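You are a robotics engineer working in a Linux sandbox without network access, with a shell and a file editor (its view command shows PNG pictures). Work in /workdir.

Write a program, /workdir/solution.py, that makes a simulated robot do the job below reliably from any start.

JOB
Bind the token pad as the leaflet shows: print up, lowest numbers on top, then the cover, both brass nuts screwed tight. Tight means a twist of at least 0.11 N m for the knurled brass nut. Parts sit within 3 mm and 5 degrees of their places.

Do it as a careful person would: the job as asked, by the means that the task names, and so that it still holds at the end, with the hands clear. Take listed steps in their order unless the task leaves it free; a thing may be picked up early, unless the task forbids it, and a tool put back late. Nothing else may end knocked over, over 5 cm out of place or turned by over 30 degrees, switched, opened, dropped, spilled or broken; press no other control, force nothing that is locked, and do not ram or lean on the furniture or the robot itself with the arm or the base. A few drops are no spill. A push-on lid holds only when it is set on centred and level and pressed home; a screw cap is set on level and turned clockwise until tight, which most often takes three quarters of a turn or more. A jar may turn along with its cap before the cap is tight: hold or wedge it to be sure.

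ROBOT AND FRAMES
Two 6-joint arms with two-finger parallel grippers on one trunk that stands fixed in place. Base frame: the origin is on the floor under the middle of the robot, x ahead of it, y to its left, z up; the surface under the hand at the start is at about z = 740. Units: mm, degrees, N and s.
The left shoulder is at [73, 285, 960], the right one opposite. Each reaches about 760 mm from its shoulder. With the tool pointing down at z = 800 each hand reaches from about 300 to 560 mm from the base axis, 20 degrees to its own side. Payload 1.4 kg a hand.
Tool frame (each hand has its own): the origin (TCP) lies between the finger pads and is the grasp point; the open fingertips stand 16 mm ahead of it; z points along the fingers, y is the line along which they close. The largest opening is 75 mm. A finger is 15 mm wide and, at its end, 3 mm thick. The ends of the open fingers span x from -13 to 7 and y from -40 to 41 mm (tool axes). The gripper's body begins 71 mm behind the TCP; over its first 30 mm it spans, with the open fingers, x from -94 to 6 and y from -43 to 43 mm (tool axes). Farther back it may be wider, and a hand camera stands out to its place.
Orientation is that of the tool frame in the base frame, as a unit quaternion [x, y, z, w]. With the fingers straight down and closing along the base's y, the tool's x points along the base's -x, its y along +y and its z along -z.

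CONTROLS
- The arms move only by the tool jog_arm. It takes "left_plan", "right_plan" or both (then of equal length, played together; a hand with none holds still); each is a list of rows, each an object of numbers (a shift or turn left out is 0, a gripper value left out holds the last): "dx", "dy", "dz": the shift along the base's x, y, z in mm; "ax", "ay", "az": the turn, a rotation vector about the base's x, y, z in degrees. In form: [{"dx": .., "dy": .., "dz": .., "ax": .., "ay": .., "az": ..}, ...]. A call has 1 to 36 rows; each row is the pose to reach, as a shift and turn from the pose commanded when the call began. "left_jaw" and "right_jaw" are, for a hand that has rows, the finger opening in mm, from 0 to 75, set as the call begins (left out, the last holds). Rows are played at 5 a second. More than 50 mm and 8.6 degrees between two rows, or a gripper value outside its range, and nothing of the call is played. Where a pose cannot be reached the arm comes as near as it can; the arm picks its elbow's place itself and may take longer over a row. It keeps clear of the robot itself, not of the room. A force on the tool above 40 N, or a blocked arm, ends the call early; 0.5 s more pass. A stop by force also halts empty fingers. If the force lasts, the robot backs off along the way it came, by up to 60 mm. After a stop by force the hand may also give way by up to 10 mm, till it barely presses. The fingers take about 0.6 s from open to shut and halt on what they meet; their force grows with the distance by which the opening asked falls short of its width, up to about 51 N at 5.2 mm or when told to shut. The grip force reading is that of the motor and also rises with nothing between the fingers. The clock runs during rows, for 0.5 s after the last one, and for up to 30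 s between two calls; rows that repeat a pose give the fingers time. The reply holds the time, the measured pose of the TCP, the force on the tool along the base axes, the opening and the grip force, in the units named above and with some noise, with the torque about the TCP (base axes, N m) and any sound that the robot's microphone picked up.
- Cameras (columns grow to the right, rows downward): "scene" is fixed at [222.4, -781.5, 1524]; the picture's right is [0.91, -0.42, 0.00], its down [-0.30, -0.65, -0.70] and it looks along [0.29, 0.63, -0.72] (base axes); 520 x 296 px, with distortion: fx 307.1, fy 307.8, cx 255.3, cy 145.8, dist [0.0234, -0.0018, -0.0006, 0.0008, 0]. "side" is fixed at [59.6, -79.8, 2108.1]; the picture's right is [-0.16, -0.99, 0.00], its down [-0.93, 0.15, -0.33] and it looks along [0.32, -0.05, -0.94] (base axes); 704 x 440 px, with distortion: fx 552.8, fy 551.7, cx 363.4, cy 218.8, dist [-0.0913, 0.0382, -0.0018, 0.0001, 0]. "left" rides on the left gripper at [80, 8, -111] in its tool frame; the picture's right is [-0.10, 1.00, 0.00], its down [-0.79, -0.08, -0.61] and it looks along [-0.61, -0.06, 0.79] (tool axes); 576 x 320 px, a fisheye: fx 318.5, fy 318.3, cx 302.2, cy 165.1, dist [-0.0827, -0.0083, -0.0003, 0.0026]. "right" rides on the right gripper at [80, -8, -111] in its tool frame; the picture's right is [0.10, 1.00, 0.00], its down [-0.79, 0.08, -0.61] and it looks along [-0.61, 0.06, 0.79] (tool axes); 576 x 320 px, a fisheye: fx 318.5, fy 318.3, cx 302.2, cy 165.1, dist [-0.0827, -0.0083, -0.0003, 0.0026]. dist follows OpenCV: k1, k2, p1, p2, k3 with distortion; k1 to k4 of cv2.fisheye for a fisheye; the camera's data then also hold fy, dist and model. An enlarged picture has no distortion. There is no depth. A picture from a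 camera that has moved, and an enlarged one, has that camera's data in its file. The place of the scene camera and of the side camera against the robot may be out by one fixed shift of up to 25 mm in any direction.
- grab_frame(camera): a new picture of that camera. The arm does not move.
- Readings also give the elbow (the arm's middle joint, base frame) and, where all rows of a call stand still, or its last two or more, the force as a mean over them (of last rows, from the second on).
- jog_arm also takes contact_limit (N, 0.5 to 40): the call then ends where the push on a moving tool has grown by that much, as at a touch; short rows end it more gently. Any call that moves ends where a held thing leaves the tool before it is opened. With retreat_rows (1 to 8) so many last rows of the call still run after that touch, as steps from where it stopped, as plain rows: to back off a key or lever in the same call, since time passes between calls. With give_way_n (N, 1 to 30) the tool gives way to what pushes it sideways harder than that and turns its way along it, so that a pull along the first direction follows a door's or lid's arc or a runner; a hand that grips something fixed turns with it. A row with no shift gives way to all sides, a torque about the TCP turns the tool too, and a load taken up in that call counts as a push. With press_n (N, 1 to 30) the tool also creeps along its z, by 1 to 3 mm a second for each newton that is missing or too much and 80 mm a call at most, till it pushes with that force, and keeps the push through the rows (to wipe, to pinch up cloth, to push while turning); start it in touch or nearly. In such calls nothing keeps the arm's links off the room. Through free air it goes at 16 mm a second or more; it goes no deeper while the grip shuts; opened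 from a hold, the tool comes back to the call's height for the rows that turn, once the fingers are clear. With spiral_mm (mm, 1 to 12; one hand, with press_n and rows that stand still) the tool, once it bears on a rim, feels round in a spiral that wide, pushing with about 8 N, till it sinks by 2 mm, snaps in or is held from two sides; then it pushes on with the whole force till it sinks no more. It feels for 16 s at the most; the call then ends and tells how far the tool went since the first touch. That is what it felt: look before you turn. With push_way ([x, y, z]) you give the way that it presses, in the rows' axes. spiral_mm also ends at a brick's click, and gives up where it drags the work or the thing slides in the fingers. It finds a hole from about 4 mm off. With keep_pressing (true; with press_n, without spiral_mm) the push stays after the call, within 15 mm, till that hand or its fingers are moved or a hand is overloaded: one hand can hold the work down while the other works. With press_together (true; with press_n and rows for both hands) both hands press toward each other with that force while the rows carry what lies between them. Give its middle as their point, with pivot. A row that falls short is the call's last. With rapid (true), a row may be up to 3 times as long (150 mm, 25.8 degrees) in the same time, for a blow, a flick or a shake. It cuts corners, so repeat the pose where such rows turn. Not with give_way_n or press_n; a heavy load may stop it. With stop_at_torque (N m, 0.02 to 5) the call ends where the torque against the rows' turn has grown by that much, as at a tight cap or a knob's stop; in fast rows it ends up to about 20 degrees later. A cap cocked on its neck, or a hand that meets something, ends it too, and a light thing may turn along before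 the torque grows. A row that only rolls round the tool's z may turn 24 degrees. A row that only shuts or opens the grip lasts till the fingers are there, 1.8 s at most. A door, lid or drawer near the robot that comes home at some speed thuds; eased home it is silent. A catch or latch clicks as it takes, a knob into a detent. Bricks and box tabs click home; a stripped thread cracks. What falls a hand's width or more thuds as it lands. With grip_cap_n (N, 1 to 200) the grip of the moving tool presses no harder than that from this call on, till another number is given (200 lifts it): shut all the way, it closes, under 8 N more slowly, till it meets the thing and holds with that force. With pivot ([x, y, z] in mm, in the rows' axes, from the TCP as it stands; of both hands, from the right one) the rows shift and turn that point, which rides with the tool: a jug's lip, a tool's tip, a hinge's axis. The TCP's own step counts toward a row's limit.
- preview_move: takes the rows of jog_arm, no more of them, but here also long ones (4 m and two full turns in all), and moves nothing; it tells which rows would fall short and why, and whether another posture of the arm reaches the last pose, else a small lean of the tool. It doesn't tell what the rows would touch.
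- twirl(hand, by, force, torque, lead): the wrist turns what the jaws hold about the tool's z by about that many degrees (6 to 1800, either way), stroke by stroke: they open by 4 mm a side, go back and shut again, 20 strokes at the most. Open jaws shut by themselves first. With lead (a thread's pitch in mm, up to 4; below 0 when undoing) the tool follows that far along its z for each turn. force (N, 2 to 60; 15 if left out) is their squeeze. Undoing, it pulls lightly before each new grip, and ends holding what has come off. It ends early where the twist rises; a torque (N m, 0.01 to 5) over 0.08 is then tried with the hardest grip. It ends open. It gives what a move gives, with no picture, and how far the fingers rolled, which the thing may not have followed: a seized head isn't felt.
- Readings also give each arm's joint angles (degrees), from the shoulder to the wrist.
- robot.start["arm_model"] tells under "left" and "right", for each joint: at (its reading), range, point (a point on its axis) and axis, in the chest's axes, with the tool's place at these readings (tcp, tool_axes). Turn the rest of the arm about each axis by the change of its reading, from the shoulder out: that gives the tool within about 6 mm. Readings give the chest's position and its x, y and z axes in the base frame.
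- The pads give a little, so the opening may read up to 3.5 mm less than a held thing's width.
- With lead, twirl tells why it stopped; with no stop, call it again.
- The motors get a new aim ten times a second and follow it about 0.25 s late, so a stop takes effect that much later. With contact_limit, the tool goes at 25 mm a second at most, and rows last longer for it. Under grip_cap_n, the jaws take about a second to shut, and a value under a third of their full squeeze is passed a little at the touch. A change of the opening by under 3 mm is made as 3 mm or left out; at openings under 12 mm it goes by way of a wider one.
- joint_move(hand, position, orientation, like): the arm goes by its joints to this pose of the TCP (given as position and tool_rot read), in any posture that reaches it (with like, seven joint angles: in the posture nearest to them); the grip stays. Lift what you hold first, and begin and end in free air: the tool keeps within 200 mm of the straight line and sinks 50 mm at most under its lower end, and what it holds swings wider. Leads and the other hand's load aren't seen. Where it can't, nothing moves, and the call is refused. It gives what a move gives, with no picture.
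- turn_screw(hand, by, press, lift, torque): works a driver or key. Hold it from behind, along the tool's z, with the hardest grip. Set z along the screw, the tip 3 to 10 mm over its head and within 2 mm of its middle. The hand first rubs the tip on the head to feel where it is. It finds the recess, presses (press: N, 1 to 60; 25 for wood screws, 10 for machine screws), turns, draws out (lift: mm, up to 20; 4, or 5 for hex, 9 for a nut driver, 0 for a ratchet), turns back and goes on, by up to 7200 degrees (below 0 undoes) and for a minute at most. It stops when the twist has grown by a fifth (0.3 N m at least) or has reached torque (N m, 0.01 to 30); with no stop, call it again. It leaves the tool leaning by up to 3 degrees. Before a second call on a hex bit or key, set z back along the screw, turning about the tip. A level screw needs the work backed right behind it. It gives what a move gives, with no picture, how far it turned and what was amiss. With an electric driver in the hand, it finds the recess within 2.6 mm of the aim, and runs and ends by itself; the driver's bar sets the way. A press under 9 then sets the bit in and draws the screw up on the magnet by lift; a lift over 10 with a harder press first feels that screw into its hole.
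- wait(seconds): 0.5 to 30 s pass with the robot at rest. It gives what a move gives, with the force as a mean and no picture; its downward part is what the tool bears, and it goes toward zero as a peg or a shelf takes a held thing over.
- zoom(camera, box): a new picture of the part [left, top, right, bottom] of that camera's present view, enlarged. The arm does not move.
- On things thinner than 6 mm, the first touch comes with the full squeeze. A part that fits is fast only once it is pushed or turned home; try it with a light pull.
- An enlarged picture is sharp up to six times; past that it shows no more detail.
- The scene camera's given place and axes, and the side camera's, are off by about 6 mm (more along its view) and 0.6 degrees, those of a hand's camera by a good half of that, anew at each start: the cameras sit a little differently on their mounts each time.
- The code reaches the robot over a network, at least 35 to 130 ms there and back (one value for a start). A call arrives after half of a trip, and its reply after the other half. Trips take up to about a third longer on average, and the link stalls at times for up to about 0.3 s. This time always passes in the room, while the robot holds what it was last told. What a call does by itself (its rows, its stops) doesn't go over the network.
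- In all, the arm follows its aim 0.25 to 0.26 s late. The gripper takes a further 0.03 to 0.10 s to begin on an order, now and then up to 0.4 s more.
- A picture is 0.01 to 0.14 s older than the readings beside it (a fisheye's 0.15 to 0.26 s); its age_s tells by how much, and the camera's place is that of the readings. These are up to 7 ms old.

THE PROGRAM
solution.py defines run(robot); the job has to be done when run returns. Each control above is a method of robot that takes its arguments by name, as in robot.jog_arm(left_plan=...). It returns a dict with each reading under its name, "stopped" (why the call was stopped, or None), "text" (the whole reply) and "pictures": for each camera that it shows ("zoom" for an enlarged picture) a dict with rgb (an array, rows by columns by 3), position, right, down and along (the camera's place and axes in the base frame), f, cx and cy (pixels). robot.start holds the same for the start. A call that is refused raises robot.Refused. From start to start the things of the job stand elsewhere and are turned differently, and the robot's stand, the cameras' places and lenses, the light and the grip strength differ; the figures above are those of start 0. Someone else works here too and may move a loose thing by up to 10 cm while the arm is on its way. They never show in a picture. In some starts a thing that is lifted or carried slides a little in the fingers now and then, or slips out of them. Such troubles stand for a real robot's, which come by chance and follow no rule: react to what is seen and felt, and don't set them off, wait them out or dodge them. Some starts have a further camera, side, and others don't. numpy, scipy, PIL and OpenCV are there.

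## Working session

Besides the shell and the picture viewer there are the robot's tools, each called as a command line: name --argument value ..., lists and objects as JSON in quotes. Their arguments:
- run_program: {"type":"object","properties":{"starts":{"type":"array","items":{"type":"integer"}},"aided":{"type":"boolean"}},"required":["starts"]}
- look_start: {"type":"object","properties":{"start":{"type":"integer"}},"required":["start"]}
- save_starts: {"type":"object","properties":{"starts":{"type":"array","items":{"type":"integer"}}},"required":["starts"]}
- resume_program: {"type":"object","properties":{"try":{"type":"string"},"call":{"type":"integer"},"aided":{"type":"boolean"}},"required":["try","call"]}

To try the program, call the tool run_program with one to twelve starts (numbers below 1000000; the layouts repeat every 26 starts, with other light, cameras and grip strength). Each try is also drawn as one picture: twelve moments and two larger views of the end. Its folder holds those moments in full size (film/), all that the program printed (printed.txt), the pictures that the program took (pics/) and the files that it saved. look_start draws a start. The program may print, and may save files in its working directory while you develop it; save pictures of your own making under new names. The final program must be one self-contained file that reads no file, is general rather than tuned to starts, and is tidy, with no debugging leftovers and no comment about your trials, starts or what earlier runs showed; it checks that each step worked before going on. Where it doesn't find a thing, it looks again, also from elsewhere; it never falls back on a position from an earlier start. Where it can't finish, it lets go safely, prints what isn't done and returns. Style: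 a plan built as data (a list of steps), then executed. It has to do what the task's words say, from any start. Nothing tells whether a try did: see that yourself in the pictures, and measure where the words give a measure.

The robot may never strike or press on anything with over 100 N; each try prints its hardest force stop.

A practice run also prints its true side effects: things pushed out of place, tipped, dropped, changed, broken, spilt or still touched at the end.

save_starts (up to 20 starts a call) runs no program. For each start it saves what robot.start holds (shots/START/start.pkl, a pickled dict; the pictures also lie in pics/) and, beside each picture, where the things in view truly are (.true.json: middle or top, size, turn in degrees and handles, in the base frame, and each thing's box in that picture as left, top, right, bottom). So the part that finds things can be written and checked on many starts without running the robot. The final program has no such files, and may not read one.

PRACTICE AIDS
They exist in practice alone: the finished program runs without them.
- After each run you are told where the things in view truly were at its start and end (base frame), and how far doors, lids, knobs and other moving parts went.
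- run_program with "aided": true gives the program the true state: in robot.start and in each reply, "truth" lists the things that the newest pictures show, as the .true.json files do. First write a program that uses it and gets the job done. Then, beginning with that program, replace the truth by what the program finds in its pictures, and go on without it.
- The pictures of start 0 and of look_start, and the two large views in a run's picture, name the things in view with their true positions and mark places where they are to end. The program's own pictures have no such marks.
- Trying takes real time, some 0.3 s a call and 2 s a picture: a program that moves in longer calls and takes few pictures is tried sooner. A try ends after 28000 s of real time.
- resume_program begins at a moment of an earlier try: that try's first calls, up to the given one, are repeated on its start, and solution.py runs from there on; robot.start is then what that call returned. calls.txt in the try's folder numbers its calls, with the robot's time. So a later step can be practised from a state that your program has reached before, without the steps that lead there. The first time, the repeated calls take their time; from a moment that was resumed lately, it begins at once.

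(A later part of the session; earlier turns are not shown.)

```bash
cd /workdir && cat src/a_geom.py src/b_cam.py src/c_vision.py
```

```text
import collections
import copy
import itertools

import cv2
import numpy as np
from scipy.spatial import ConvexHull, cKDTree
from scipy.spatial.transform import Rotation

UP = np.array([0.0, 0.0, 1.0])
HANDS = ("left", "right")


# ---------------------------------------------------------------- geometry

def turn(axis, degrees):
    """Rotation matrix about an axis."""
    axis = np.asarray(axis, float)
    return Rotation.from_rotvec(axis / np.linalg.norm(axis) * np.radians(degrees)).as_matrix()


def rotvec(rot):
    return np.degrees(Rotation.from_matrix(rot).as_rotvec())


def from_rotvec(degrees):
    return Rotation.from_rotvec(np.radians(degrees)).as_matrix()


def pose(position=(0, 0, 0), rot=None):
    out = np.eye(4)
    out[:3, 3] = position
    if rot is not None:
        out[:3, :3] = rot
    return out


def flat_pose(x, y, z, yaw):
    return pose((x, y, z), turn(UP, yaw))


def inverse(frame):
    return pose(-frame[:3, :3].T @ frame[:3, 3], frame[:3, :3].T)


def apply(frame, points):
    """Points moved by a pose, or by each of a stack of poses."""
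    origin = frame[:3, 3] if frame.ndim == 2 else frame[..., None, :3, 3]
    return np.asarray(points, float) @ frame[..., :3, :3].swapaxes(-1, -2) + origin


def shifted(frame, shift):
    out = frame.copy()
    out[..., :3, 3] += shift
    return out


def yaw_of(frame):
    return np.degrees(np.arctan2(frame[1, 0], frame[0, 0]))


def tilt_of(frame):
    return np.degrees(np.arccos(np.clip(frame[2, 2], -1, 1)))


def wrap(degrees):
    return (degrees + 180) % 360 - 180


def unit(vector):
    return vector / (np.linalg.norm(vector, axis=-1, keepdims=True) + 1e-12)


def heading(degrees):
    return np.array([np.cos(np.radians(degrees)), np.sin(np.radians(degrees)), 0.0])


def between(start, end, share):
    """The pose that share of the way from one pose to another."""
    rot = from_rotvec(share * rotvec(end[:3, :3] @ start[:3, :3].T)) @ start[:3, :3]
    return pose(start[:3, 3] + share * (end[:3, 3] - start[:3, 3]), rot)


def difference(frame, other):
    """Shift and turn from the other pose to this one."""
    return np.concatenate([frame[:3, 3] - other[:3, 3], rotvec(frame[:3, :3] @ other[:3, :3].T)])


def distance(frame, other):
    return np.linalg.norm(frame[..., :3, 3] - other[..., :3, 3], axis=-1)


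def pointing(position, yaw, pitch=0.0):
    """A tool pose with level jaws, the fingers leaning from straight down toward the heading yaw."""
    rot = np.column_stack([-heading(yaw), heading(yaw + 90), -UP])
    return pose(position, rot @ turn((0, 1, 0), -pitch))


def levelled(frame, height):
    return flat_pose(*frame[:2, 3], height, yaw_of(frame))


def ring(count):
    angles = np.arange(count) * 2 * np.pi / count
    return np.column_stack([np.cos(angles), np.sin(angles), np.zeros(count)])


def outside(hulls, points):
    """About how far each point lies outside the nearest of some convex bodies."""
    planes = [ConvexHull(hull).equations for hull in hulls]
    return np.min([(points @ faces[:, :3].T + faces[:, 3]).max(-1) for faces in planes], 0)


# -------------------------------------------------------------- kinematics

class Kinematics:
    """Closed-form model of one arm. A posture is (azimuth, upper arm's pitch, forearm's pitch,
    wrist's pitch, side swing, roll) in degrees, with the pitches counted from straight up."""

    def __init__(self, model, chest):
        points, axes = np.array(model["point"]) + chest, np.array(model["axis"])
        wrist = points[5] + axes[5] * ((points[6] - points[5]) @ axes[5])
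        self.base = np.array([*points[0, :2], points[1, 2]])
        self.shoulder = np.linalg.norm(points[1] - self.base)
        self.upper = np.linalg.norm(points[3] - points[1])
        self.fore = np.linalg.norm(points[4] - points[3])
        self.link = np.linalg.norm(wrist - points[4])
        self.wrist = np.array(model["tool_axes"]) @ (wrist - chest - model["tcp"])

    def joints(self, posture):
        """Shoulder, elbow, forearm's end and wrist."""
        out = heading(posture[0])
        points = [self.base + self.shoulder * out]
        for length, pitch in zip((self.upper, self.fore, self.link), np.radians(posture[1:4])):
            points.append(points[-1] + length * (np.sin(pitch) * out + np.cos(pitch) * UP))
        return np.array(points)

    def forward(self, posture):
        rot = Rotation.from_euler("ZYX", [posture[0], posture[3], posture[4]], degrees=True).as_matrix()
        rot = rot @ turn(UP, posture[5])
        return pose(self.joints(posture)[-1] - rot @ self.wrist, rot)

    def solve(self, frames):
        """Postures for a stack of tool poses; out of reach, the elbow comes out bent backward."""
        rot = frames[..., :3, :3]
        wrist = frames[..., :3, 3] + rot @ self.wrist - self.base
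        azimuth = np.arctan2(wrist[..., 1], wrist[..., 0])
        c, s = np.cos(azimuth)[..., None], np.sin(azimuth)[..., None]
        outward, sideways = c * rot[..., 0, :] + s * rot[..., 1, :], c * rot[..., 1, :] - s * rot[..., 0, :]
        pitch = np.arctan2(outward[..., 2], rot[..., 2, 2]) % (2 * np.pi)
        swing = -np.arcsin(np.clip(sideways[..., 2], -1, 1))
        roll = np.arctan2(sideways[..., 0], sideways[..., 1])
        r = np.hypot(wrist[..., 0], wrist[..., 1]) - self.shoulder - self.link * np.sin(pitch)
        h = wrist[..., 2] - self.link * np.cos(pitch)
        cosine = (r * r + h * h - self.upper ** 2 - self.fore ** 2) / (2 * self.upper * self.fore)
        bend = np.arccos(np.clip(cosine, -1, 1))
        upper = np.arctan2(r, h) - np.arctan2(self.fore * np.sin(bend), self.upper + self.fore * np.cos(bend))
        bend = bend - 3.5 * np.maximum(cosine - 1, 0)
        return np.degrees(np.stack([azimuth, upper, upper + bend, pitch, swing, roll], -1))

    def elbow_need(self, posture, motion):
        """By how many degrees the elbow has to bend to stand in for a small motion of the whole arm."""
        azimuth, upper, fore = np.radians(np.moveaxis(posture, -1, 0)[:3])
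        x, y, z = apply(motion, self.base) - self.base
        stretch = sum(length * ((x * np.cos(azimuth) + y * np.sin(azimuth)) * np.sin(pitch) + z * np.cos(pitch))
                      for length, pitch in ((self.upper, upper), (self.fore, fore)))
        return np.degrees(abs(stretch) / (self.upper * self.fore * np.sin(np.maximum(fore - upper, 0.01))))

    @staticmethod
    def margin(posture):
        """How many degrees a posture keeps from its limits."""
        azimuth, upper, fore, pitch, swing, roll = np.moveaxis(posture, -1, 0)
        return np.min([(fore - upper - 12) / 2, 135 - fore + upper, 100 - abs(azimuth), upper + 35,
                       84 - abs(pitch - fore - 13.75), 70 - abs(swing), 112 - abs(roll)], axis=0)


# ----------------------------------------------------------------- cameras

class View:
    """One picture with its camera."""

    def __init__(self, picture):
        self.rgb = np.asarray(picture["rgb"], np.float32)[..., :3]
        axes = np.column_stack([picture["right"], picture["down"], picture["along"]])
        self.pose = pose(picture["position"], Rotation.from_matrix(axes).as_matrix())
        self.focal = np.array([picture["f"], picture.get("fy", picture["f"])], float)
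        self.centre = np.array([picture["cx"], picture["cy"]], float)
        self.model, self.dist = picture.get("model"), picture.get("dist")

    def project(self, points):
        """Pixels of base-frame points; far outside the picture for those that it can't show."""
        local = (np.asarray(points, float) - self.pose[:3, 3]) @ self.pose[:3, :3]
        flat = local[..., :2] / np.maximum(local[..., 2:], 1e-3)
        r2 = (flat ** 2).sum(-1, keepdims=True)
        if self.model == "fisheye":
            angle = np.arctan(np.sqrt(r2))
            bent = angle * (1 + sum(k * angle ** (2 * i + 2) for i, k in enumerate(self.dist)))
            flat = np.where(r2 < 4, flat * bent / np.sqrt(r2 + 1e-12), 99)
        elif self.model == "radial":
            k1, k2, p1, p2, k3 = self.dist
            x, y = flat[..., :1], flat[..., 1:]
            bent = flat * (1 + k1 * r2 + k2 * r2 ** 2 + k3 * r2 ** 3) + np.concatenate(
                [2 * p1 * x * y + p2 * (r2 + 2 * x * x), p1 * (r2 + 2 * y * y) + 2 * p2 * x * y], -1)
            flat = np.where(r2 < 2, bent, 99)
        return np.clip(flat * self.focal + self.centre, -2e4, 2e4)

    def ray(self, pixel):
        """The direction in which a pixel of an enlarged picture looks."""
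        return unit(self.pose[:3, :3] @ np.append((pixel - self.centre) / self.focal, 1))

    def shows(self, pixels, border=0):
        height, width = self.rgb.shape[:2]
        return ((pixels >= border) & (pixels <= [width - 1 - border, height - 1 - border])).all(-1)


def sample(image, pixels):
    """Bilinear values of an image at a 2-D array of pixels."""
    return cv2.remap(image, pixels.astype(np.float32), None, cv2.INTER_LINEAR, borderMode=cv2.BORDER_REPLICATE)


# ------------------------------------------------------------------- parts

TABLE = 740.0
LENGTH, WIDTH = 150.0, 54.0
HOLES = np.array([[-52.0, 17.0, 0.0], [52.0, 17.0, 0.0]])
HOLE_RADIUS, POST_RADIUS, POST_TOP = 3.67, 3.0, 55.0
NUT_RADIUS, NUT_HEIGHT, NUT_BORE = 11.0, 11.0, 3.2
NUT_PROFILE = ((10.2, 0), (10.85, 0.7), (10.85, 10.3), (10.2, 11))
POST_PROFILE = ((1.9, 0), (3.15, 2), (3.15, 7))
HALF_TURN = flat_pose(0, 0, 0, 180)
THICKNESS = {"board": 3.7, "blue": 10.0, "green": 10.0, "yellow": 10.0, "pink": 10.0, "cover": 3.0}

# hue (middle, half width), least saturation and least value, against the table's grey
COLOURS = {"board": (29, 9, 0.27, 0.30), "blue": (213, 16, 0.20, 0.45), "green": (126, 24, 0.14, 0.45),
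           "yellow": (48, 9, 0.35, 0.45), "pink": (334, 16, 0.20, 0.45), "cover": (2, 11, 0.38, 0.30),
           "brass": (42, 12, 0.42, 0.12)}


def slab_corners(border=0.0, heights=(0.0,)):
    return np.array(list(itertools.product((-LENGTH / 2 - border, LENGTH / 2 + border),
                                           (-WIDTH / 2 - border, WIDTH / 2 + border), heights)))


def nut_points(border=0.0):
    return np.vstack([(NUT_RADIUS + border) * ring(24) - drop * UP for drop in (0, NUT_HEIGHT)])


def height_of(name):
    return NUT_HEIGHT if name == "nut" else THICKNESS[name]


def body_of(name):
    """The corner points of a part, in its own frame."""
    return nut_points() if name == "nut" else slab_corners(0, (0, -THICKNESS[name]))


def foot_of(name, frame):
    """The height of a part's lowest point."""
    return apply(frame, body_of(name))[:, 2].min()


def gripper_hulls(width):
    """Corner points, in the tool frame, of both fingers and of the gripper's body."""
    hulls = []
    for side in (-1, 1):
        inner = side * width / 2
        hulls.append([(x, inner + side * y, z) for x, y, z in (
            (8, 0, 17), (-10, 0, 17), (8, 5, 17), (-10, 5, 17), (8, 14, -20), (-45, 0, -20),
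            (8, 0, -71), (-96, 0, -62), (8, 34, -62), (-96, 34, -62))])
    hulls.append([(x, y, z) for x in (-96, 8) for y in (-60, 60) for z in (-64, -100)])
    return [np.array(hull, float) for hull in hulls]


def silhouette(view, points):
    """The mask of a convex body with these corner points."""
    mask = np.zeros(view.rgb.shape[:2], np.uint8)
    pixels = view.project(points)
    pixels = pixels[(abs(pixels) < 1.5e4).all(1)]
    if len(pixels):
        cv2.fillConvexPoly(mask, cv2.convexHull(pixels.round().astype(np.int32)), 1)
    return mask > 0


def read_colours(view, cast, hulls):
    """Gives the view its colours against the table's grey, and a mask of what these bodies leave free."""
    view.free = np.ones(view.rgb.shape[:2], np.uint8)
    for hull in hulls:
        dense = hull[:, None] + (hull - hull[:, None]) * np.linspace(0, 1, 5)[:, None, None, None]
        view.free[silhouette(view, dense.reshape(-1, 3))] = 0
    view.smooth = cv2.GaussianBlur(view.rgb, (0, 0), 0.7)
    pixels = view.project(table_grid((470, -60), (260, 480), 4.0, TABLE))
    seen = view.shows(pixels) & (sample(view.free, pixels) > 0)
    colours = sample(view.smooth, pixels)[seen] if seen.sum() > 200 else view.smooth[::4, ::4].reshape(-1, 3)
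    if cast is None:
        light = colours[colours.mean(1) >= np.percentile(colours.mean(1), 40)]
        cast = np.median(light / light.mean(1, keepdims=True), 0)
    colours = colours / cast
    grey = colours[np.ptp(colours, axis=1) < 0.16 * colours.max(1)]
    level = np.percentile((grey if len(grey) > 50 else colours).mean(1), 65)
    view.cast = cast
    view.hsv = cv2.cvtColor((view.smooth / (cast * max(level, 20))).astype(np.float32), cv2.COLOR_RGB2HSV)
    return view


def table_grid(middle, half, step, height):
    """Points of a level grid; rows go along x and columns along y."""
    xs, ys = (m + np.arange(-int(h / step), int(h / step) + 1) * step for m, h in zip(middle, half))
    return np.stack(np.meshgrid(xs, ys, [height], indexing="ij"), -1)[:, :, 0]


def coloured(hsv, name):
    hue, spread, saturation, value = COLOURS[name]
    return (abs(wrap(hsv[..., 0] - hue)) < spread) & (hsv[..., 1] > saturation) & (hsv[..., 2] > value)


def filled(mask):
    """The mask with its print, labels and holes filled in."""
    out = cv2.morphologyEx(mask.astype(np.uint8), cv2.MORPH_OPEN, np.ones((2, 2), np.uint8), anchor=(0, 0))
    out = (cv2.dilate(out, np.ones((5, 5), np.uint8)) > 0) & mask
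    out = cv2.morphologyEx(out.astype(np.uint8), cv2.MORPH_CLOSE, np.ones((3, 3), np.uint8))
    cv2.drawContours(out, cv2.findContours(out, cv2.RETR_EXTERNAL, cv2.CHAIN_APPROX_SIMPLE)[0], -1, 1, -1)
    return out.astype(np.float32)


def slab_mask(view, name):
    """Where the picture has a slab's colour; the cover's white label counts as its own."""
    mask = filled(coloured(view.hsv, name))
    spanned = np.zeros_like(mask)
    if name == "cover":
        for contour in cv2.findContours(mask.astype(np.uint8), cv2.RETR_EXTERNAL, cv2.CHAIN_APPROX_SIMPLE)[0]:
            cv2.fillConvexPoly(spanned, cv2.convexHull(contour), 1)
    return np.maximum(mask, spanned * (view.hsv[..., 2] > 1.15))


def slab_outline(thickness, eye, silhouette):
    """Points on a slab's edges with their outward directions and the number of their edge."""
    points, outward, edge = [], [], []
    for number, (out, reach, half) in enumerate((((1, 0, 0), LENGTH, WIDTH), ((-1, 0, 0), LENGTH, WIDTH),
                                                 ((0, 1, 0), WIDTH, LENGTH), ((0, -1, 0), WIDTH, LENGTH))):
        out = np.array(out, float)
        along = np.linspace(2.5 - half / 2, half / 2 - 2.5, 24 if half == WIDTH else 44)
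        drop = thickness if silhouette and eye @ out > reach / 2 else 0.0
        points.append(out * reach / 2 + along[:, None] * np.cross(UP, out) - drop * UP)
        outward.append(np.tile(out, (len(along), 1)))
        edge.append(np.full(len(along), number))
    return np.vstack(points), np.vstack(outward), np.concatenate(edge)


def hole_outline():
< truncated lines 350-395 >
..."""Moves a frame till its edge points show on their targets; leeway is the prior's spread."""
    for _ in range(4):
        world = apply(frame, points)
        pixels = view.project(world)
        errors = ((pixels - targets) * normals).sum(1)
        slopes = np.stack([((view.project(world + 0.01 * axis) - pixels) * normals).sum(1) / 0.01
                           for axis in np.eye(3)], 1)
        jacobian = np.hstack([slopes, np.radians(np.cross(world - frame[:3, 3], slopes))])
        weights = 1 / (1 + (errors / tolerance) ** 2) ** 2 / (2 * tolerance) ** 2
        away = difference(frame, prior)
        information = jacobian.T @ (jacobian * weights[:, None]) + np.diag(1 / leeway ** 2)
        step = -np.linalg.solve(information, jacobian.T @ (weights * errors) + away / leeway ** 2)
        frame = pose(frame[:3, 3] + step[:3], from_rotvec(step[3:]) @ frame[:3, :3])
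    return frame, errors, np.linalg.inv(information)


class Fit:
    """A slab's frame (the middle of its top, y toward the holes) and how well the picture bears it out."""

    def __init__(self, frame, support, covariance):
        self.frame, self.support, self.covariance = frame, support, covariance
        spread = np.sqrt(np.diag(covariance))
        self.good = bool(support[:4].sum() > 1.5 and spread[:3].max() < 2.0 and spread[3:].max() < 1.5)


def fit_slab(view, name, guess, leeway=(40, 40, 15, 6, 6, 20), reach=24, holes=True):
    leeway, frame = np.array(leeway, float), guess
    mask = slab_mask(view, name)
    for span in [r for r in (48, 24, 24, 12, 8, 4) if r <= reach]:
        eye = apply(inverse(frame), view.pose[:3, 3])
        points, outward, _ = slab_outline(THICKNESS[name], eye, True)
        pixels, normals = image_normals(view, frame, points, outward)
        offsets, found = mask_edges(view, mask, pixels, normals, span)
        targets = pixels + normals * offsets[:, None]
        frame = adjust(view, frame, points[found], normals[found], targets[found], guess, leeway,
                       max(span / 2, 1.5))[0]
    for tolerance in (2.0, 1.0, 0.6):
        outline = slab_outline(THICKNESS[name], frame[:3, 3], False)
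        if holes and name != "board":
            outline = [np.concatenate(pair) for pair in zip(outline, hole_outline())]
        points, outward, edge = outline
        pixels, normals = image_normals(view, frame, points, outward)
        offsets, found = colour_edges(view, pixels, normals)
        found &= sample(mask, (pixels - 4 * normals)[None])[0] > 0.5
        targets = pixels + normals * offsets[:, None]
        frame, errors, covariance = adjust(view, frame, points[found], normals[found], targets[found], guess,
                                           leeway, tolerance)
    support = np.bincount(edge[found][abs(errors) < 0.8], minlength=6) / np.maximum(np.bincount(edge, minlength=6), 1)
    return Fit(frame, support, covariance)


def search_slab(view, name, height, middle=(480, -50), half=(370, 640), step=4.0):
    """The level places that explain a slab's colour, best first, each with the share of the slab that shows."""
    grid = table_grid(middle, half, step, height)
    pixels = view.project(grid)
    seen = view.shows(pixels) & (sample(view.free, pixels) > 0)
    hsv = sample(view.hsv, pixels.round())
    own = (sample(slab_mask(view, name), pixels) > 0.5) & seen
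    if own.sum() * step ** 2 < 1500:
        return []
    bare = seen & ~own & (hsv[..., 2] > 0.6) & (hsv[..., 2] < 1.35)
    paper = seen & ~own & (hsv[..., 2] > 1.35) & (hsv[..., 1] < 0.22)
    inside, around = own.astype(np.float32) - bare, 0.7 * (own | paper).astype(np.float32)
    span = np.arange(-int(95 / step), int(95 / step) + 1) * step
    yaws, scores = np.arange(0, 180, 5), []
    for yaw in yaws:
        along, across = (abs(span[:, None] * d[0] + span * d[1]) for d in (heading(yaw), heading(yaw + 90)))
        beyond = np.maximum(along - LENGTH / 2, across - WIDTH / 2)
        body = np.clip(0.5 - beyond / step, 0, 1).astype(np.float32)
        band = ((beyond > 5) & (beyond < 16)).astype(np.float32)
        scores.append((cv2.filter2D(inside, -1, body, borderType=cv2.BORDER_CONSTANT)
                       - cv2.filter2D(around, -1, band, borderType=cv2.BORDER_CONSTANT)) / body.sum())
    best, score, places = np.argmax(scores, 0), np.max(scores, 0), []
    while len(places) < 3 and score.max() > 0.3:
        peak = np.unravel_index(score.argmax(), score.shape)
        places.append((flat_pose(*grid[peak], yaws[best[peak]]), float(score[peak])))
        score[np.linalg.norm(grid - grid[peak], axis=2) < 90] = 0
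    return places


def search_blob(view, name, height, middle):
    """The level place of the largest patch of a slab's colour near there, whatever its shape; or None."""
    grid = table_grid(middle, (130, 130), 2.0, height)
    pixels = view.project(grid)
    own = (sample(slab_mask(view, name) * view.free, pixels) > 0.5) & view.shows(pixels)
    if own.sum() < 300:
        return None
    labels = cv2.connectedComponents(own.astype(np.uint8))[1]
    points = grid[labels == np.bincount(labels[own]).argmax()]
    along = np.linalg.eigh(np.cov(points.T))[1][:, -1]
    return flat_pose(*points.mean(0), np.degrees(np.arctan2(along[1], along[0])))


def print_share(view, frame):
    """How much of a slab's upper face is printed on."""
    pixels = view.project(apply(frame, table_grid((0, 0), (LENGTH / 2 - 5, WIDTH / 2 - 4), 0.5, 0)))
    face = sample(view.smooth, pixels).mean(2).astype(np.uint8)
    ground = cv2.medianBlur(face, 25).astype(float)
    seen = view.shows(pixels) & (sample(view.free, pixels) > 0)
    return ((abs(face - ground) > 0.2 * ground) & seen).sum() / max(seen.sum(), 1)


def search_nuts(view):
    """The frames (middle of the top) of brass blobs that have a nut's shape and stand on the table."""
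    mask = filled(coloured(view.hsv, "brass") & (view.free > 0)).astype(np.uint8)
    count, labels, stats, centres = cv2.connectedComponentsWithStats(mask)
    nuts = []
    for label in range(1, count):
        ray = view.ray(centres[label])
        if stats[label, cv2.CC_STAT_AREA] < 30 or ray[2] > -0.15:
            continue
        middle = view.pose[:3, 3] + ray * (TABLE + NUT_HEIGHT / 2 - view.pose[2, 3]) / ray[2]
        frame = pose(middle + NUT_HEIGHT / 2 * UP)
        blob, body = labels == label, silhouette(view, apply(frame, nut_points()))
        wide, near = (silhouette(view, apply(frame, nut_points(border))) for border in (9, 3))
        around = view.hsv[wide & ~near]
        if (blob & body).sum() > 0.48 * (blob | body).sum() and 200 < middle[0] < 790 and abs(middle[1]) < 680:
            if np.mean((around[:, 1] < 0.3) & (around[:, 2] < 1.45)) > 0.55:
                nuts.append(frame)
    return nuts


def brassiness(view):
    hue, saturation = view.hsv[..., 0], view.hsv[..., 1]
    return np.clip((saturation - 0.48) / 0.28, 0, 1) * np.clip((24 - abs(hue - 40)) / 8, 0, 1)


def revolved(profile):
    """Points of a round body, from the radii and depths of its rings."""
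    return np.vstack([radius * ring(48) - depth * UP for radius, depth in profile])


def round_outline(view, frame, profile, shafted):
    """The body's outermost points for all directions of the picture, but for those toward its shaft."""
    points, normals = revolved(profile), ring(48)[:, :2]
    if shafted:
        top, below = view.project(apply(frame, [[0, 0, 0], [0, 0, -10]]))
        normals = normals[normals @ unit(below - top) < 0.1]
    pixels = view.project(apply(frame, points))
    outermost = (pixels @ normals.T).argmax(0)
    return points[outermost], pixels[outermost], normals


def pixels_per_mm(view, frame):
    return np.linalg.norm(np.subtract(*view.project([frame[:3, 3], frame[:3, 3] + view.pose[:3, 0]])))


def match_round(view, brass, guess, profile, shafted=False):
    """How well a round body, set like the guess, matches a map of brass at best; and its frame there."""
    centred = copy.copy(view)
    centred.centre = view.centre - view.project(guess[:3, 3]) + np.array(brass.shape[::-1]) // 2
    body = silhouette(centred, apply(guess, revolved(profile)))
    band = silhouette(centred, apply(guess, revolved([(r + 2.5, d + 2 * e) for r, d in profile for e in (-1, 1)])))
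    if shafted:
        band &= ~silhouette(centred, apply(guess, revolved([(POST_RADIUS + 0.7, 3), (POST_RADIUS + 0.7, 50)])))
    band &= ~body
    pattern = (body / max(body.sum(), 1) - band / max(band.sum(), 1)).astype(np.float32)
    score = cv2.filter2D(brass, -1, pattern, borderType=cv2.BORDER_CONSTANT)
    ray = view.ray(np.array(np.unravel_index(score.argmax(), score.shape)[::-1]))
    return score.max(), pose(view.pose[:3, 3] + ray * (guess[2, 3] - view.pose[2, 3]) / ray[2], guess[:3, :3])


def fit_round(view, brass, guess, profile, leeway, shafted=False):
    """The frame (middle of the top) of a round body in a map of brass, or None where it doesn't show."""
    leeway, scale = np.array(leeway, float), pixels_per_mm(view, guess)
    score, frame = match_round(view, brass, guess, profile, shafted)
    if score < 0.35:
        return None
    for reach in (2.0, 1.0, 0.6, 0.4):
        points, pixels, normals = round_outline(view, frame, profile, shafted)
        offsets, found = mask_edges(view, brass, pixels, normals, int(reach * scale) + 2, 0.25)
        if not shafted and reach < 1:
            rim = NUT_BORE * ring(24)
            at, inward = image_normals(view, frame, rim, -ring(24))
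            shift, seen = colour_edges(view, at, inward, 0.8 * scale)
            points, pixels, normals = np.vstack([points, rim]), np.vstack([pixels, at]), np.vstack([normals, inward])
            offsets, found = np.append(offsets, shift), np.append(found, seen)
        targets = pixels + normals * offsets[:, None]
        frame, errors, _ = adjust(view, frame, points[found], normals[found], targets[found], guess, leeway,
                                  0.3 * reach * scale)
    debug_round(view, frame, targets[found], score, found.mean(), errors / scale)
    tolerance, share = (0.3, 0.5) if shafted else (0.45, 0.33)
    return frame if (abs(errors) < tolerance * scale).sum() > share * len(points) else None


def fit_post(view, guess):
    """The frame of a post's head near the guess, or None. Yellow paper round it is taken off the map of brass,
    and glare on its top is filled in."""
    brass = brassiness(view)
    around = sample(brass, view.project(apply(guess, [radius * ring(48) for radius in (6, 8, 10)])))
    ground = min(np.percentile(around, 65), 0.6)
    disc = cv2.getStructuringElement(cv2.MORPH_ELLIPSE, (2 * int(2.4 * pixels_per_mm(view, guess)) + 1,) * 2)
    brass = cv2.morphologyEx(np.maximum(brass - ground, 0) / (1 - ground), cv2.MORPH_CLOSE, disc)
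    return fit_round(view, brass, guess, POST_PROFILE, (10, 10, 0.01, 0.01, 0.01, 0.01), shafted=True)


def fit_nut(view, guess, normal=UP):
    """The frame of a nut near the guess, or None. Its size tells its distance but roughly, so it is moved
    along the line of sight toward the plane with that normal in which the guess lies."""
    glare = (view.smooth[..., :2].min(2) > 235) & (view.hsv[..., 1] > 0.3)
    frame = fit_round(view, np.maximum(brassiness(view), glare), guess, NUT_PROFILE, (30, 30, 10, 0.05, 0.05, 0.05))
    if frame is None or abs(frame[2, 3] - guess[2, 3]) > 14:
        return None
    sight = frame[:3, 3] - view.pose[:3, 3]
    slope, gap = unit(sight) @ normal, (guess - frame)[:3, 3] @ normal
    return shifted(frame, unit(sight) * gap * slope / (slope ** 2 + 35 ** 2 / (sight @ sight)))


def fit_loose_nut(view, guess):
    """The same for a nut that may also stand on its rim. On the cover only its face looks like brass."""
    brass = brassiness(view)
    score, place = match_round(view, brass, guess, NUT_PROFILE)
    score = max(score, match_round(view, brass, guess, NUT_PROFILE[:2])[0])
    rims = [place @ pose(rot=turn(heading(yaw), 90)) @ pose(NUT_HEIGHT / 2 * UP) for yaw in range(0, 180, 15)]
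    scores = [match_round(view, brass, rim, NUT_PROFILE)[0] for rim in rims] if score < 0.8 else [0]
    debug('stance', round(score, 2), round(max(scores), 2))
    return fit_nut(view, rims[np.argmax(scores)] if max(scores) > max(score + 0.08, 0.6) else guess)


def search_pad(view, pad):
    """The rough frames of the nuts on the pad, loose or on its posts."""
    grid = apply(pad, table_grid((0, 0), (LENGTH / 2 + 14, WIDTH / 2 + 14), 1.0, NUT_HEIGHT + 2))
    radii = np.hypot(*np.mgrid[-10:11, -10:11])
    face = ((radii > 4) & (radii < 10)).astype(np.float32)
    score = cv2.filter2D(sample(brassiness(view), view.project(grid)), -1, face / face.sum())
    nuts = []
    while score.max() > 0.45:
        peak = grid[np.unravel_index(score.argmax(), score.shape)]
        nuts.append(pose(peak))
        score[np.linalg.norm(grid - peak, axis=2) < 21] = 0
    return nuts


def facing(view, name, frame):
    """The frame or its half turn, whichever has the holes or posts on its +y side, and how clear that is."""
    scores = []
    for side in (frame, frame @ HALF_TURN):
        if name == "board":
            points = HOLES[:, None] + np.linspace(6, POST_TOP - 5, 16)[:, None] * UP
            pixels = view.project(apply(side, points))
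            hsv = sample(view.hsv, pixels.round())
            marks = coloured(hsv, "brass") & (hsv[..., 1] > 0.58)
        else:
            pixels = view.project(apply(side, HOLES[:, None] + np.vstack([ring(6) * 1.0, ring(12) * 2.3])))
            paper = np.median(sample(view.smooth, view.project(apply(side, HOLES[:, None] + ring(24) * 6.5))), 1)
            change = np.linalg.norm(sample(view.smooth, pixels) - paper[:, None], axis=2)
            marks = change > 0.22 * np.linalg.norm(paper, axis=1)[:, None]
        seen = view.shows(pixels) & (sample(view.free, pixels) > 0)
        scores.append((marks & seen).sum() / seen.sum() if seen.sum() > 8 else 0.5)
    return (frame if scores[0] >= scores[1] else frame @ HALF_TURN), abs(scores[0] - scores[1])


def fingertip(view, tip):
    """The pixel of the fingertip that is expected at this frame's origin, or None where it isn't clear."""
    middle, ahead, beside = view.project(apply(tip, [[0, 0, 0], [0, 0, 1], [0, 1, 0]]))
    across = beside - middle
    onward = across[::-1] * [1, -1]
    onward *= np.sign(onward @ (ahead - middle))
    a, b = np.meshgrid(np.arange(-18, 18, 0.1), np.arange(-22, 14, 0.1))
    pixels = middle + a[..., None] * across + b[..., None] * onward
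    value = sample(view.smooth, pixels).max(2)
    dark = (value < (np.percentile(value[:60], 15) + np.percentile(value, 65)) / 2).astype(np.uint8)
    labels = cv2.connectedComponents(cv2.morphologyEx(dark, cv2.MORPH_OPEN, np.ones((5, 5), np.uint8)))[1]
    if not labels[0].any():
        return None
    finger = labels == np.bincount(labels[0][labels[0] > 0]).argmax()
    cap = finger & (b > b[finger].max() - 2.0)
    return pixels[cap].mean(0) if 450 < cap.sum() < 850 else None
```

```bash
cd /workdir && sed -n 125,182p src/c_vision.py; cat src/d_robot.py
```

```text
        points.append(out * reach / 2 + along[:, None] * np.cross(UP, out) - drop * UP)
        outward.append(np.tile(out, (len(along), 1)))
        edge.append(np.full(len(along), number))
    return np.vstack(points), np.vstack(outward), np.concatenate(edge)


def hole_outline():
    return (np.vstack([hole + HOLE_RADIUS * ring(16) for hole in HOLES]), np.tile(-ring(16), (2, 1)),
            np.repeat([4, 5], 16))


def image_normals(view, frame, points, outward, along=None):
    """Where edge points show, and the picture's directions across their edges."""
    along = np.cross(UP, outward) if along is None else along
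    pixels = view.project(apply(frame, points))
    tangent = unit(view.project(apply(frame, points + 0.2 * along)) - pixels)
    normals = tangent[:, ::-1] * [1, -1]
    sign = np.sign(((view.project(apply(frame, points + 0.2 * outward)) - pixels) * normals).sum(1))
    return pixels, normals * sign[:, None]


def in_the_open(view, pixels, normals):
    probes = pixels[:, None] + normals[:, None] * np.array([-4, 0, 4])[:, None]
    return (view.shows(probes) & (sample(view.free, probes) > 0)).all(1)


def mask_edges(view, mask, pixels, normals, reach, least=0.6):
    """How far along the normals the mask ends."""
    steps = np.arange(-reach - 4, reach + 5)
    profile = sample(mask, pixels[:, None] + normals[:, None] * steps[:, None])
    total = np.cumsum(profile, 1)
    drop = (2 * total[:, 4:-4] - total[:, :-8] - total[:, 8:]) / 4
    best = (drop - 0.25 * abs(steps[4:-4]) / reach).argmax(1)
    offsets = steps[4:-4][best] + 0.5
    found = drop[np.arange(len(best)), best] > least
    return offsets, found & in_the_open(view, pixels + normals * offsets[:, None], normals)


def colour_edges(view, pixels, normals, reach=3.5):
    """How far along the normals the colour has half left that of the inside."""
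    steps = np.arange(-reach - 1, reach + 0.1, 0.5)
    profile = sample(view.smooth, pixels[:, None] + normals[:, None] * steps[:, None])
    change = np.linalg.norm(profile - profile[:, :3].mean(1, keepdims=True), axis=2)
    half = change.max(1) / 2
    after = np.maximum((change > half[:, None]).argmax(1), 1)
    rows = np.arange(len(after))
    low, high = change[rows, after - 1], change[rows, after]
    offsets = steps[after - 1] + 0.5 * (half - low) / np.maximum(high - low, 1e-3)
    return offsets, (half > 6) & (abs(offsets) < reach - 1) & in_the_open(view, pixels, normals)


def adjust(view, frame, points, normals, targets, prior, leeway, tolerance):
    """Moves a frame till its edge points show on their targets; leeway is the prior's spread."""
    for _ in range(4):
        world = apply(frame, points)
        pixels = view.project(world)
        errors = ((pixels - targets) * normals).sum(1)
        slopes = np.stack([((view.project(world + 0.01 * axis) - pixels) * normals).sum(1) / 0.01


# ------------------------------------------------------------- calibration

class Trouble(Exception):
    """A step didn't go as planned."""


class Calibration:
    """Kalman filter over the errors of both arms' readings and the places of the slabs that they see."""

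    # joint offsets, the sag of four joints, shift and tilt of the arm's foot, turn of the camera
    USUAL = [0.0, 0.4, 0.2, 0.0, 0.0, 0.0] + [0.35, 0.3, 0.6, -0.6] + [0, 0, 1] + [0.0, -0.9] + [0.0, 0.0, 0.0]
    SPREAD = [0.6, 0.7, 0.7, 3.0, 1.8, 3.0] + [0.4, 0.6, 0.4, 0.5] + [2, 2, 2] + [0.5, 0.4] + [0.3, 0.4, 0.3]
    NOISE = np.array([1.0, 1.0, 0.6, 0.2, 0.2, 0.25])

    def __init__(self):
        size = len(self.SPREAD)
        self.slots = {hand: size * i + np.arange(size) for i, hand in enumerate(HANDS)}
        self.slots.update({name: 2 * size + 3 * i + np.arange(3) for i, name in enumerate(THICKNESS)})
        self.covariance = np.diag(np.square(self.SPREAD * 2 + [0.0] * 3 * len(THICKNESS)))
        self.state = np.array(self.USUAL * 2 + [0.0] * 3 * len(THICKNESS))
        self.placed, self.sightings = set(), collections.Counter()

    def observe(self, arm, view, name, fit, level):
        """Takes in a slab seen lying level with its top at that height; one that has moved starts anew."""
        in_tool = inverse(arm.truly(view.posture)) @ fit.frame
        noise = 4 * fit.covariance + np.diag(self.NOISE ** 2)
        own, place = self.slots[arm.hand], self.slots[name]
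        used = np.concatenate([own, place])

        def misfit(values):
            seen = arm.truly(view.posture, values[:-3]) @ in_tool
            return difference(seen, flat_pose(*values[-3:-1], level, values[-1]))

        for anew in ([False, True] if name in self.placed else [True]):
            state, covariance = self.state.copy(), self.covariance.copy()
            if anew:
                state[place] = *fit.frame[:2, 3], yaw_of(fit.frame)
                covariance[place] = covariance[:, place] = 0
                covariance[place, place] = 300.0 ** 2
            estimate, slopes = state, np.zeros((6, len(state)))
            for _ in range(3):
                error = misfit(estimate[used])
                slopes[:, used] = np.transpose([misfit(estimate[used] + step) - error
                                                for step in 0.01 * np.eye(len(used))]) / 0.01
                error = error + slopes @ (state - estimate)
                weight = np.linalg.inv(slopes @ covariance @ slopes.T + noise)
                gain = covariance @ slopes.T @ weight
                estimate = state - gain @ error
            debug('cal', arm.hand, name, anew, error, round(error @ weight @ error, 1))
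            if error @ weight @ error < 22:
                self.state, self.covariance = estimate, covariance - gain @ slopes @ covariance
                self.covariance = (self.covariance + self.covariance.T) / 2
                self.placed.add(name)
                self.sightings[arm.hand] += 1
                return


# -------------------------------------------------------------------- arms

OPEN = 75.0
SAFE = TABLE + POST_TOP + 17
STAND_EDGE = np.array([178.0, 858.0])       # x and z of the robot's stand, which the hands keep clear of
BULGES, BULGE_RADII = np.array([(-50.0, 0, -76), (80, 0, -115)]), np.array([55.0, 10.0])    # gripper body, camera
ZEROED_AT = np.array([370.0, 0.0, 900.0])   # from the floor under an arm's foot: where its position reads true
ELBOW_SHARE = 8.5       # the most of that zeroing that falls on the elbow: a stretched arm gets only a part
FINGERTIP = np.array([5.5, 1.65, 14.2])
CAMERA_HULL = np.array([(x, y, z) for x, z in ((98, -108), (68, -92), (0, -150), (90, -140)) for y in (-28, 28)], float)


def approach(start, end, count):
    """Rows that wait at one pose, go evenly to the other and wait there."""
    return [between(start, end, i / count) for i in range(count + 1)] + [end]


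class Link:
    """The robot and its latest readings."""

    def __init__(self, robot):
        self.robot, self.readings, self.still = robot, robot.start, False

    def call(self, control, **arguments):
        try:
            reply = getattr(self.robot, control)(**arguments)
        except self.robot.Refused as refusal:
            raise Trouble(f"{control} was refused: {refusal}") from None
        if "left_position" in reply:
            self.readings, self.still = reply, False
        return reply


class Arm:
    """One arm with its camera. Poses are true ones, as far as the calibration knows them."""

    def __init__(self, link, hand, calibration):
        start = link.robot.start
        self.link, self.hand, self.calibration = link, hand, calibration
        self.side = 1 if hand == "left" else -1
        self.kinematics = Kinematics(start["arm_model"][hand], np.array(start["chest position"]))
        self.zeroed = self.kinematics.solve(pointing(self.kinematics.base * [1, 1, 0] + ZEROED_AT, 0))
        self.lens = View(start["pictures"][hand])
        self.lens.pose = inverse(self.read_pose()) @ self.lens.pose
        self.mount_shift, self.cast, self.pushed = np.zeros(3), None, 0.0
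        self.carry(None)

    def carry(self, name, held=None):
        """Notes what the hand holds, and its frame in the tool's."""
        self.part, self.held = name, held
        self.floor = TABLE + 34 if name == "board" else SAFE
        self.load = np.zeros((0, 3)) if name is None else apply(held, body_of(name))

    def has_hold(self):
        lean = np.arcsin(abs(self.held[1, 2]))
        expected = 2 * NUT_RADIUS if self.part == "nut" else WIDTH * np.cos(lean) + THICKNESS[self.part] * np.sin(lean)
        return -5 < self.reading("width") - expected < (1 if self.part == "nut" else 9) and self.reading("grip_force") > 4

    def reading(self, name):
        return np.array(self.link.readings[f"{self.hand}_{name}"], float)

    def read_pose(self):
        return pose(self.reading("position"), Rotation.from_quat(self.reading("tool_rot")).as_matrix())

    def posture(self):
        return self.kinematics.solve(self.read_pose())

    def errors(self):
        return self.calibration.state[self.calibration.slots[self.hand]]

    @staticmethod
    def bends(posture, errors):
        bends = errors[:6] + np.sin(np.radians(posture)) * np.pad(errors[6:10], 1)
        bends[..., 1:4] = np.cumsum(bends[..., 1:4], -1)
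        return bends

    def bent(self, posture, errors):
        return self.kinematics.forward(posture + self.bends(posture, errors)) @ pose(rot=from_rotvec(errors[15:]))

    def foot(self, errors):
        """The tilt and shift of the whole arm that make up for its joints' errors at one place."""
        tilt = pose(self.kinematics.base, from_rotvec([*errors[13:15], 0])) @ pose(-self.kinematics.base)
        miss = self.kinematics.forward(self.zeroed) - tilt @ self.bent(self.zeroed, errors)
        return shifted(tilt, errors[10:13] + miss[:3, 3])

    def granted(self, posture, motion):
        """As much of a motion of the foot as the arm gets in this posture."""
        share = ELBOW_SHARE / np.maximum(self.kinematics.elbow_need(posture, motion), ELBOW_SHARE)
        return np.eye(4) + share[..., None, None] * (motion - np.eye(4))

    def truly(self, posture, errors=None):
        """Where the tool is while the motors read this posture."""
        errors = self.errors() if errors is None else errors
        return self.granted(posture, self.foot(errors)) @ self.bent(posture, errors)

    def posture_for(self, frames, rounds=6):
        """What the motors read while the tool is at these poses."""
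        errors = self.errors()
        frames = frames @ pose(rot=from_rotvec(-errors[15:]))
        part = whole = inverse(self.foot(errors))
        for _ in range(rounds):
            true = self.kinematics.solve(part @ frames)
            posture = true - self.bends(true - self.bends(true, errors), errors)
            part, before = self.granted(posture, whole), part
            if np.allclose(part, before, atol=0.05):
                break
        return posture

    def as_read(self, frame):
        """The pose that the readings give while the tool is at this one."""
        posture = self.posture_for(frame)
        return shifted(self.kinematics.forward(posture), frame[:3, 3] - self.truly(posture)[:3, 3])

    def margin(self, frames):
        """How well the arm keeps from its limits at these poses, and the hand from the robot's stand.
        Where the arm gets only a part of its zeroing, it counts as near a limit."""
        beyond, posture = np.maximum(apply(frames, BULGES)[..., ::2] - STAND_EDGE, 0), self.posture_for(frames, 3)
        room = (np.linalg.norm(beyond, axis=-1) - BULGE_RADII).min(-1)
        spare = ELBOW_SHARE - self.kinematics.elbow_need(posture, self.foot(self.errors()))
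        return np.min([self.kinematics.margin(posture), room / 2, np.maximum(14 + 4 * spare, 6)], 0)

    def tool(self):
        return self.truly(self.posture())

    def eye(self):
        return apply(self.tool(), self.lens.pose[:3, 3] + self.mount_shift)

    def azimuth(self, point):
        offset = np.asarray(point)[:2] - self.kinematics.base[:2]
        return np.degrees(np.arctan2(offset[1], offset[0]))

    def radius(self, point):
        return np.linalg.norm((point - self.kinematics.base)[:2])

    def radial(self, azimuth, radius, height, pitch):
        """A tool pose in the arm's own plane; azimuths count toward the other arm."""
        yaw = -self.side * azimuth
        return pointing((self.kinematics.base + radius * heading(yaw)) * [1, 1, 0] + height * UP, yaw, pitch)

    def raised(self, frames, extra=0.0):
        """The poses, lifted till the hand and its load are above all that stands on the table."""
        points = np.vstack([*gripper_hulls(OPEN), CAMERA_HULL, self.load])
        lowest = apply(frames, points)[..., 2].min(-1)
        return shifted(frames, np.maximum(self.floor + extra - lowest, 0)[..., None] * UP)

    # ---- motion

    def play(self, frames, jaw=None, **options):
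        """Goes through the poses, a row each; what the tool trails its command by is made up for."""
        path = [self.tool()]
        for frame in frames:
            last, step = path[-1], difference(frame, path[-1])
            count = int(max(np.linalg.norm(step[:3]) / 46, np.linalg.norm(step[3:]) / 8)) + 1
            path += [between(last, frame, (i + 1) / count) for i in range(count)]
        if jaw is not None:
            options[f"{self.hand}_jaw"] = float(jaw)
        for first in range(1, len(path), 36):
            start = self.as_read(self.tool())
            rows = [dict(zip(("dx", "dy", "dz", "ax", "ay", "az"), difference(self.as_read(frame), start).round(3).tolist()))
                    for frame in path[first:first + 36]]
            reply = self.link.call("jog_arm", **{f"{self.hand}_plan": rows}, **options)
            if "out of reach" in reply["text"]:
                debug('SHORT', [l for l in reply["text"].splitlines() if "out of reach" in l])
            if self.part and not self.has_hold():
                raise Trouble(f"the {self.part} slipped from the {self.hand} hand")
            if reply["stopped"]:
                debug('STOPPED', reply["stopped"])
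                self.pushed = 0.0
                return reply["stopped"]
        return None

    def straight(self, target, step=15.0, **options):
        start = self.tool()
        change = difference(target, start)
        count = int(min(np.ceil(max(np.linalg.norm(change[:3]) / step, np.linalg.norm(change[3:]) / 5, 1)), 34))
        return self.play([between(start, target, (i + 1) / count) for i in range(count)] + [target], **options)

    def reach(self, target, step, tolerance):
        """Goes straight to a pose, and adds what the joints' friction has swallowed."""
        for _ in range(3):
            self.straight(target, step)
            if distance(self.tool(), target) < tolerance:
                return

    def push(self, depth):
        """Keeps the command that far below the tool, which then bears down with about 0.9 N a millimetre."""
        if abs(depth - self.pushed) > 1:
            shift, self.pushed = (self.pushed - depth) * UP, depth
            self.straight(shifted(self.tool(), shift), 4)

    def jaws(self, opening, **options):
        """Sets the fingers and waits for them; gives the opening that they reached."""
        if self.play([self.tool()] * 6, opening, **options):
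            self.play([self.tool()] * 6, opening, **options)
        return float(self.reading("width"))

    def open(self):
        self.carry(None)
        if self.reading("width") < OPEN - 4:
            self.jaws(OPEN)

    def backed_off(self, target, lift):
        """A pose from which every joint comes to the target from its usual side, taking up its play."""
        return self.truly(self.posture_for(shifted(target, lift * UP)) + [2.0, 0, 0, 0, 1.8, 1.8])

    def rise(self):
        target = self.raised(self.tool(), 4)
        if target[2, 3] > self.tool()[2, 3] + 8:
            if self.margin(target) < -3:
                target = shifted(target, -15 * heading(self.azimuth(target[:3, 3])))
            self.straight(target)

    def travel(self, target):
        """Goes by the joints to a pose, above all that stands on the table."""
        if self.margin(target) < -2:
            raise Trouble(f"the {self.hand} hand can't reach that far")
        near = self.backed_off(target, 18 if self.margin(shifted(target, 18 * UP)) > 2 else 0)
        for _ in range(4):
            self.rise()
            start, end = self.posture(), self.posture_for(near)
            path = np.array([self.truly(start + share * (end - start)) for share in np.linspace(0, 1, 161)])
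            path = self.raised(path, -4)
            rows = np.cumsum([0] + [max(np.linalg.norm(step[:3]) / 40, np.linalg.norm(step[3:]) / 7)
                                    for step in map(difference, path[1:], path)])
            shares = np.linspace(0, 1, int(1.3 * rows[-1]) + 3)[1:]
            eased = shares - 0.3 * np.sin(2 * np.pi * shares) / (2 * np.pi)
            frames = [*path[np.searchsorted(rows, eased * rows[-1]).clip(0, 160)], *approach(near, target, 4)]
            stopped = self.play(frames)
            miss = difference(self.tool(), target)
            if not stopped and np.linalg.norm(miss[:3]) < 12 and np.linalg.norm(miss[3:]) < 3 and miss[2] > -5:
                return
            debug('travel miss', miss)
        raise Trouble(f"the {self.hand} hand doesn't get to where it should")

    def settle(self, target, points, tolerance, tries=10):
        """Comes down to a pose again and again, till these points of the tool frame are near enough.
        The joints stick and slip, so each time they start well back and arrive from the same side."""
        swing = True
        for attempt in range(tries):
            tool = self.tool()
            aim = target if swing else shifted(tool, 0.7 * (apply(target, points) - apply(tool, points)).mean(0))
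            above, aside = shifted(aim, 26 * UP), self.backed_off(aim, 26)
            frames = [between(tool, above, 0.4), between(tool, above, 0.8), above]
            if swing:
                frames += [aside, *approach(aside, shifted(aim, 8 * UP), 3), above]
            self.play(frames + approach(above, aim, 7))
            miss = apply(self.tool(), points) - apply(target, points)
            debug('settle', swing, miss.ravel())
            allowed = tolerance * (1 + attempt / tries)
            if np.linalg.norm(miss[:, :2], axis=1).max() < allowed and abs(miss[:, 2].mean()) < 1.0 + allowed:
                return
            overshot = -miss.mean(0) @ heading(self.posture()[0] + 90)
            turned = difference(self.tool(), target)[3:]
            swing = overshot > 0.7 * allowed or abs(turned[2]) > 0.7 * allowed or np.linalg.norm(turned) > 0.9

    # ---- the camera

    def hold_still(self):
        for _ in range(4):
            if self.link.still:
                return
            before = self.read_pose()
            self.link.call("wait", seconds=0.5)
            self.link.still = distance(before, self.read_pose()) < 0.6

    def look(self, points=None, at_load=False):
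        """An enlarged picture of these points, or else a wide one."""
        self.hold_still()
        tool, middle, half = self.tool(), np.zeros(2), 0.95
        if points is not None:
            local = apply(inverse(tool @ shifted(self.lens.pose, self.mount_shift)), points)
            flat = np.clip(local[:, :2] / np.maximum(local[:, 2:], 20), -1.3, 1.3)
            middle = (flat.min(0) + flat.max(0)) / 2
            middle[1] = np.clip(middle[1], -0.52, 0.5)
            half = np.clip(abs(flat - middle).max() + 0.03, 0.1, half)
        ends = self.lens.project(apply(self.lens.pose, [[*(middle + [side * half, 0]), 1] for side in (-1, 1)]))
        height, width = self.lens.rgb.shape[:2]
        left = int(np.clip(ends[0, 0], 0, width - 50))
        right = int(np.clip(ends[1, 0], left + 48, width - 1))
        row = int(np.clip(ends[:, 1].mean(), 11, height - 12))
        view = View(self.link.call("zoom", camera=self.hand, box=[left, row - 10, right, row + 10])["pictures"]["zoom"])
        view.posture, view.in_tool = self.posture(), inverse(self.read_pose()) @ view.pose
        hulls = gripper_hulls(float(self.reading("width"))) + ([self.load] if len(self.load) and not at_load else [])
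        self.cast = read_colours(self.place(view), self.cast, [apply(tool, hull) for hull in hulls]).cast
        debug_view(self, view, hulls)
        return view

    def place(self, view):
        """Gives a view its pose by the present calibration."""
        view.pose = self.truly(view.posture) @ shifted(view.in_tool, self.mount_shift)
        return view

    def sight_fingertips(self):
        """How far the camera sits from its given place, by where the open fingertips show; None if unclear."""
        tips = np.array([(FINGERTIP + [0, self.reading("width") / 2, 0]) * [1, side, 1] for side in (-1, 1)])
        tool = self.tool()
        view = self.look(apply(tool, tips * [1, 1.7, 1]))
        pixels = [fingertip(view, tool @ pose(tip)) for tip in tips]
        if any(pixel is None for pixel in pixels):
            return None
        rays = np.array([view.ray(pixel) for pixel in pixels]) @ tool[:3, :3]
        across = np.eye(3) - rays[:, :, None] * rays[:, None]
        eye, misfit = np.linalg.lstsq(np.vstack(across), (across @ tips[:, :, None]).ravel(), rcond=None)[:2]
        debug('tips', self.hand, eye - view.in_tool[:3, 3], misfit)
        return eye - view.in_tool[:3, 3] if misfit[0] < 0.6 else None

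    def calibrate_camera(self):
        shifts = []
        for azimuth, radius in itertools.product((25, 40, 10, 32), (330, 380, 290)):
            self.travel(self.radial(azimuth, radius, 900, 0))
            shift = self.sight_fingertips()
            if shift is None:
                continue
            agreeing = [other for other in shifts if np.linalg.norm(other - shift) < 0.8]
            shifts.append(shift)
            self.mount_shift = np.mean(agreeing + [shift], 0) if agreeing else np.median(shifts, 0)
            if agreeing:
                return
        if not shifts:
            raise Trouble(f"the {self.hand} camera doesn't make out its fingertips")
```

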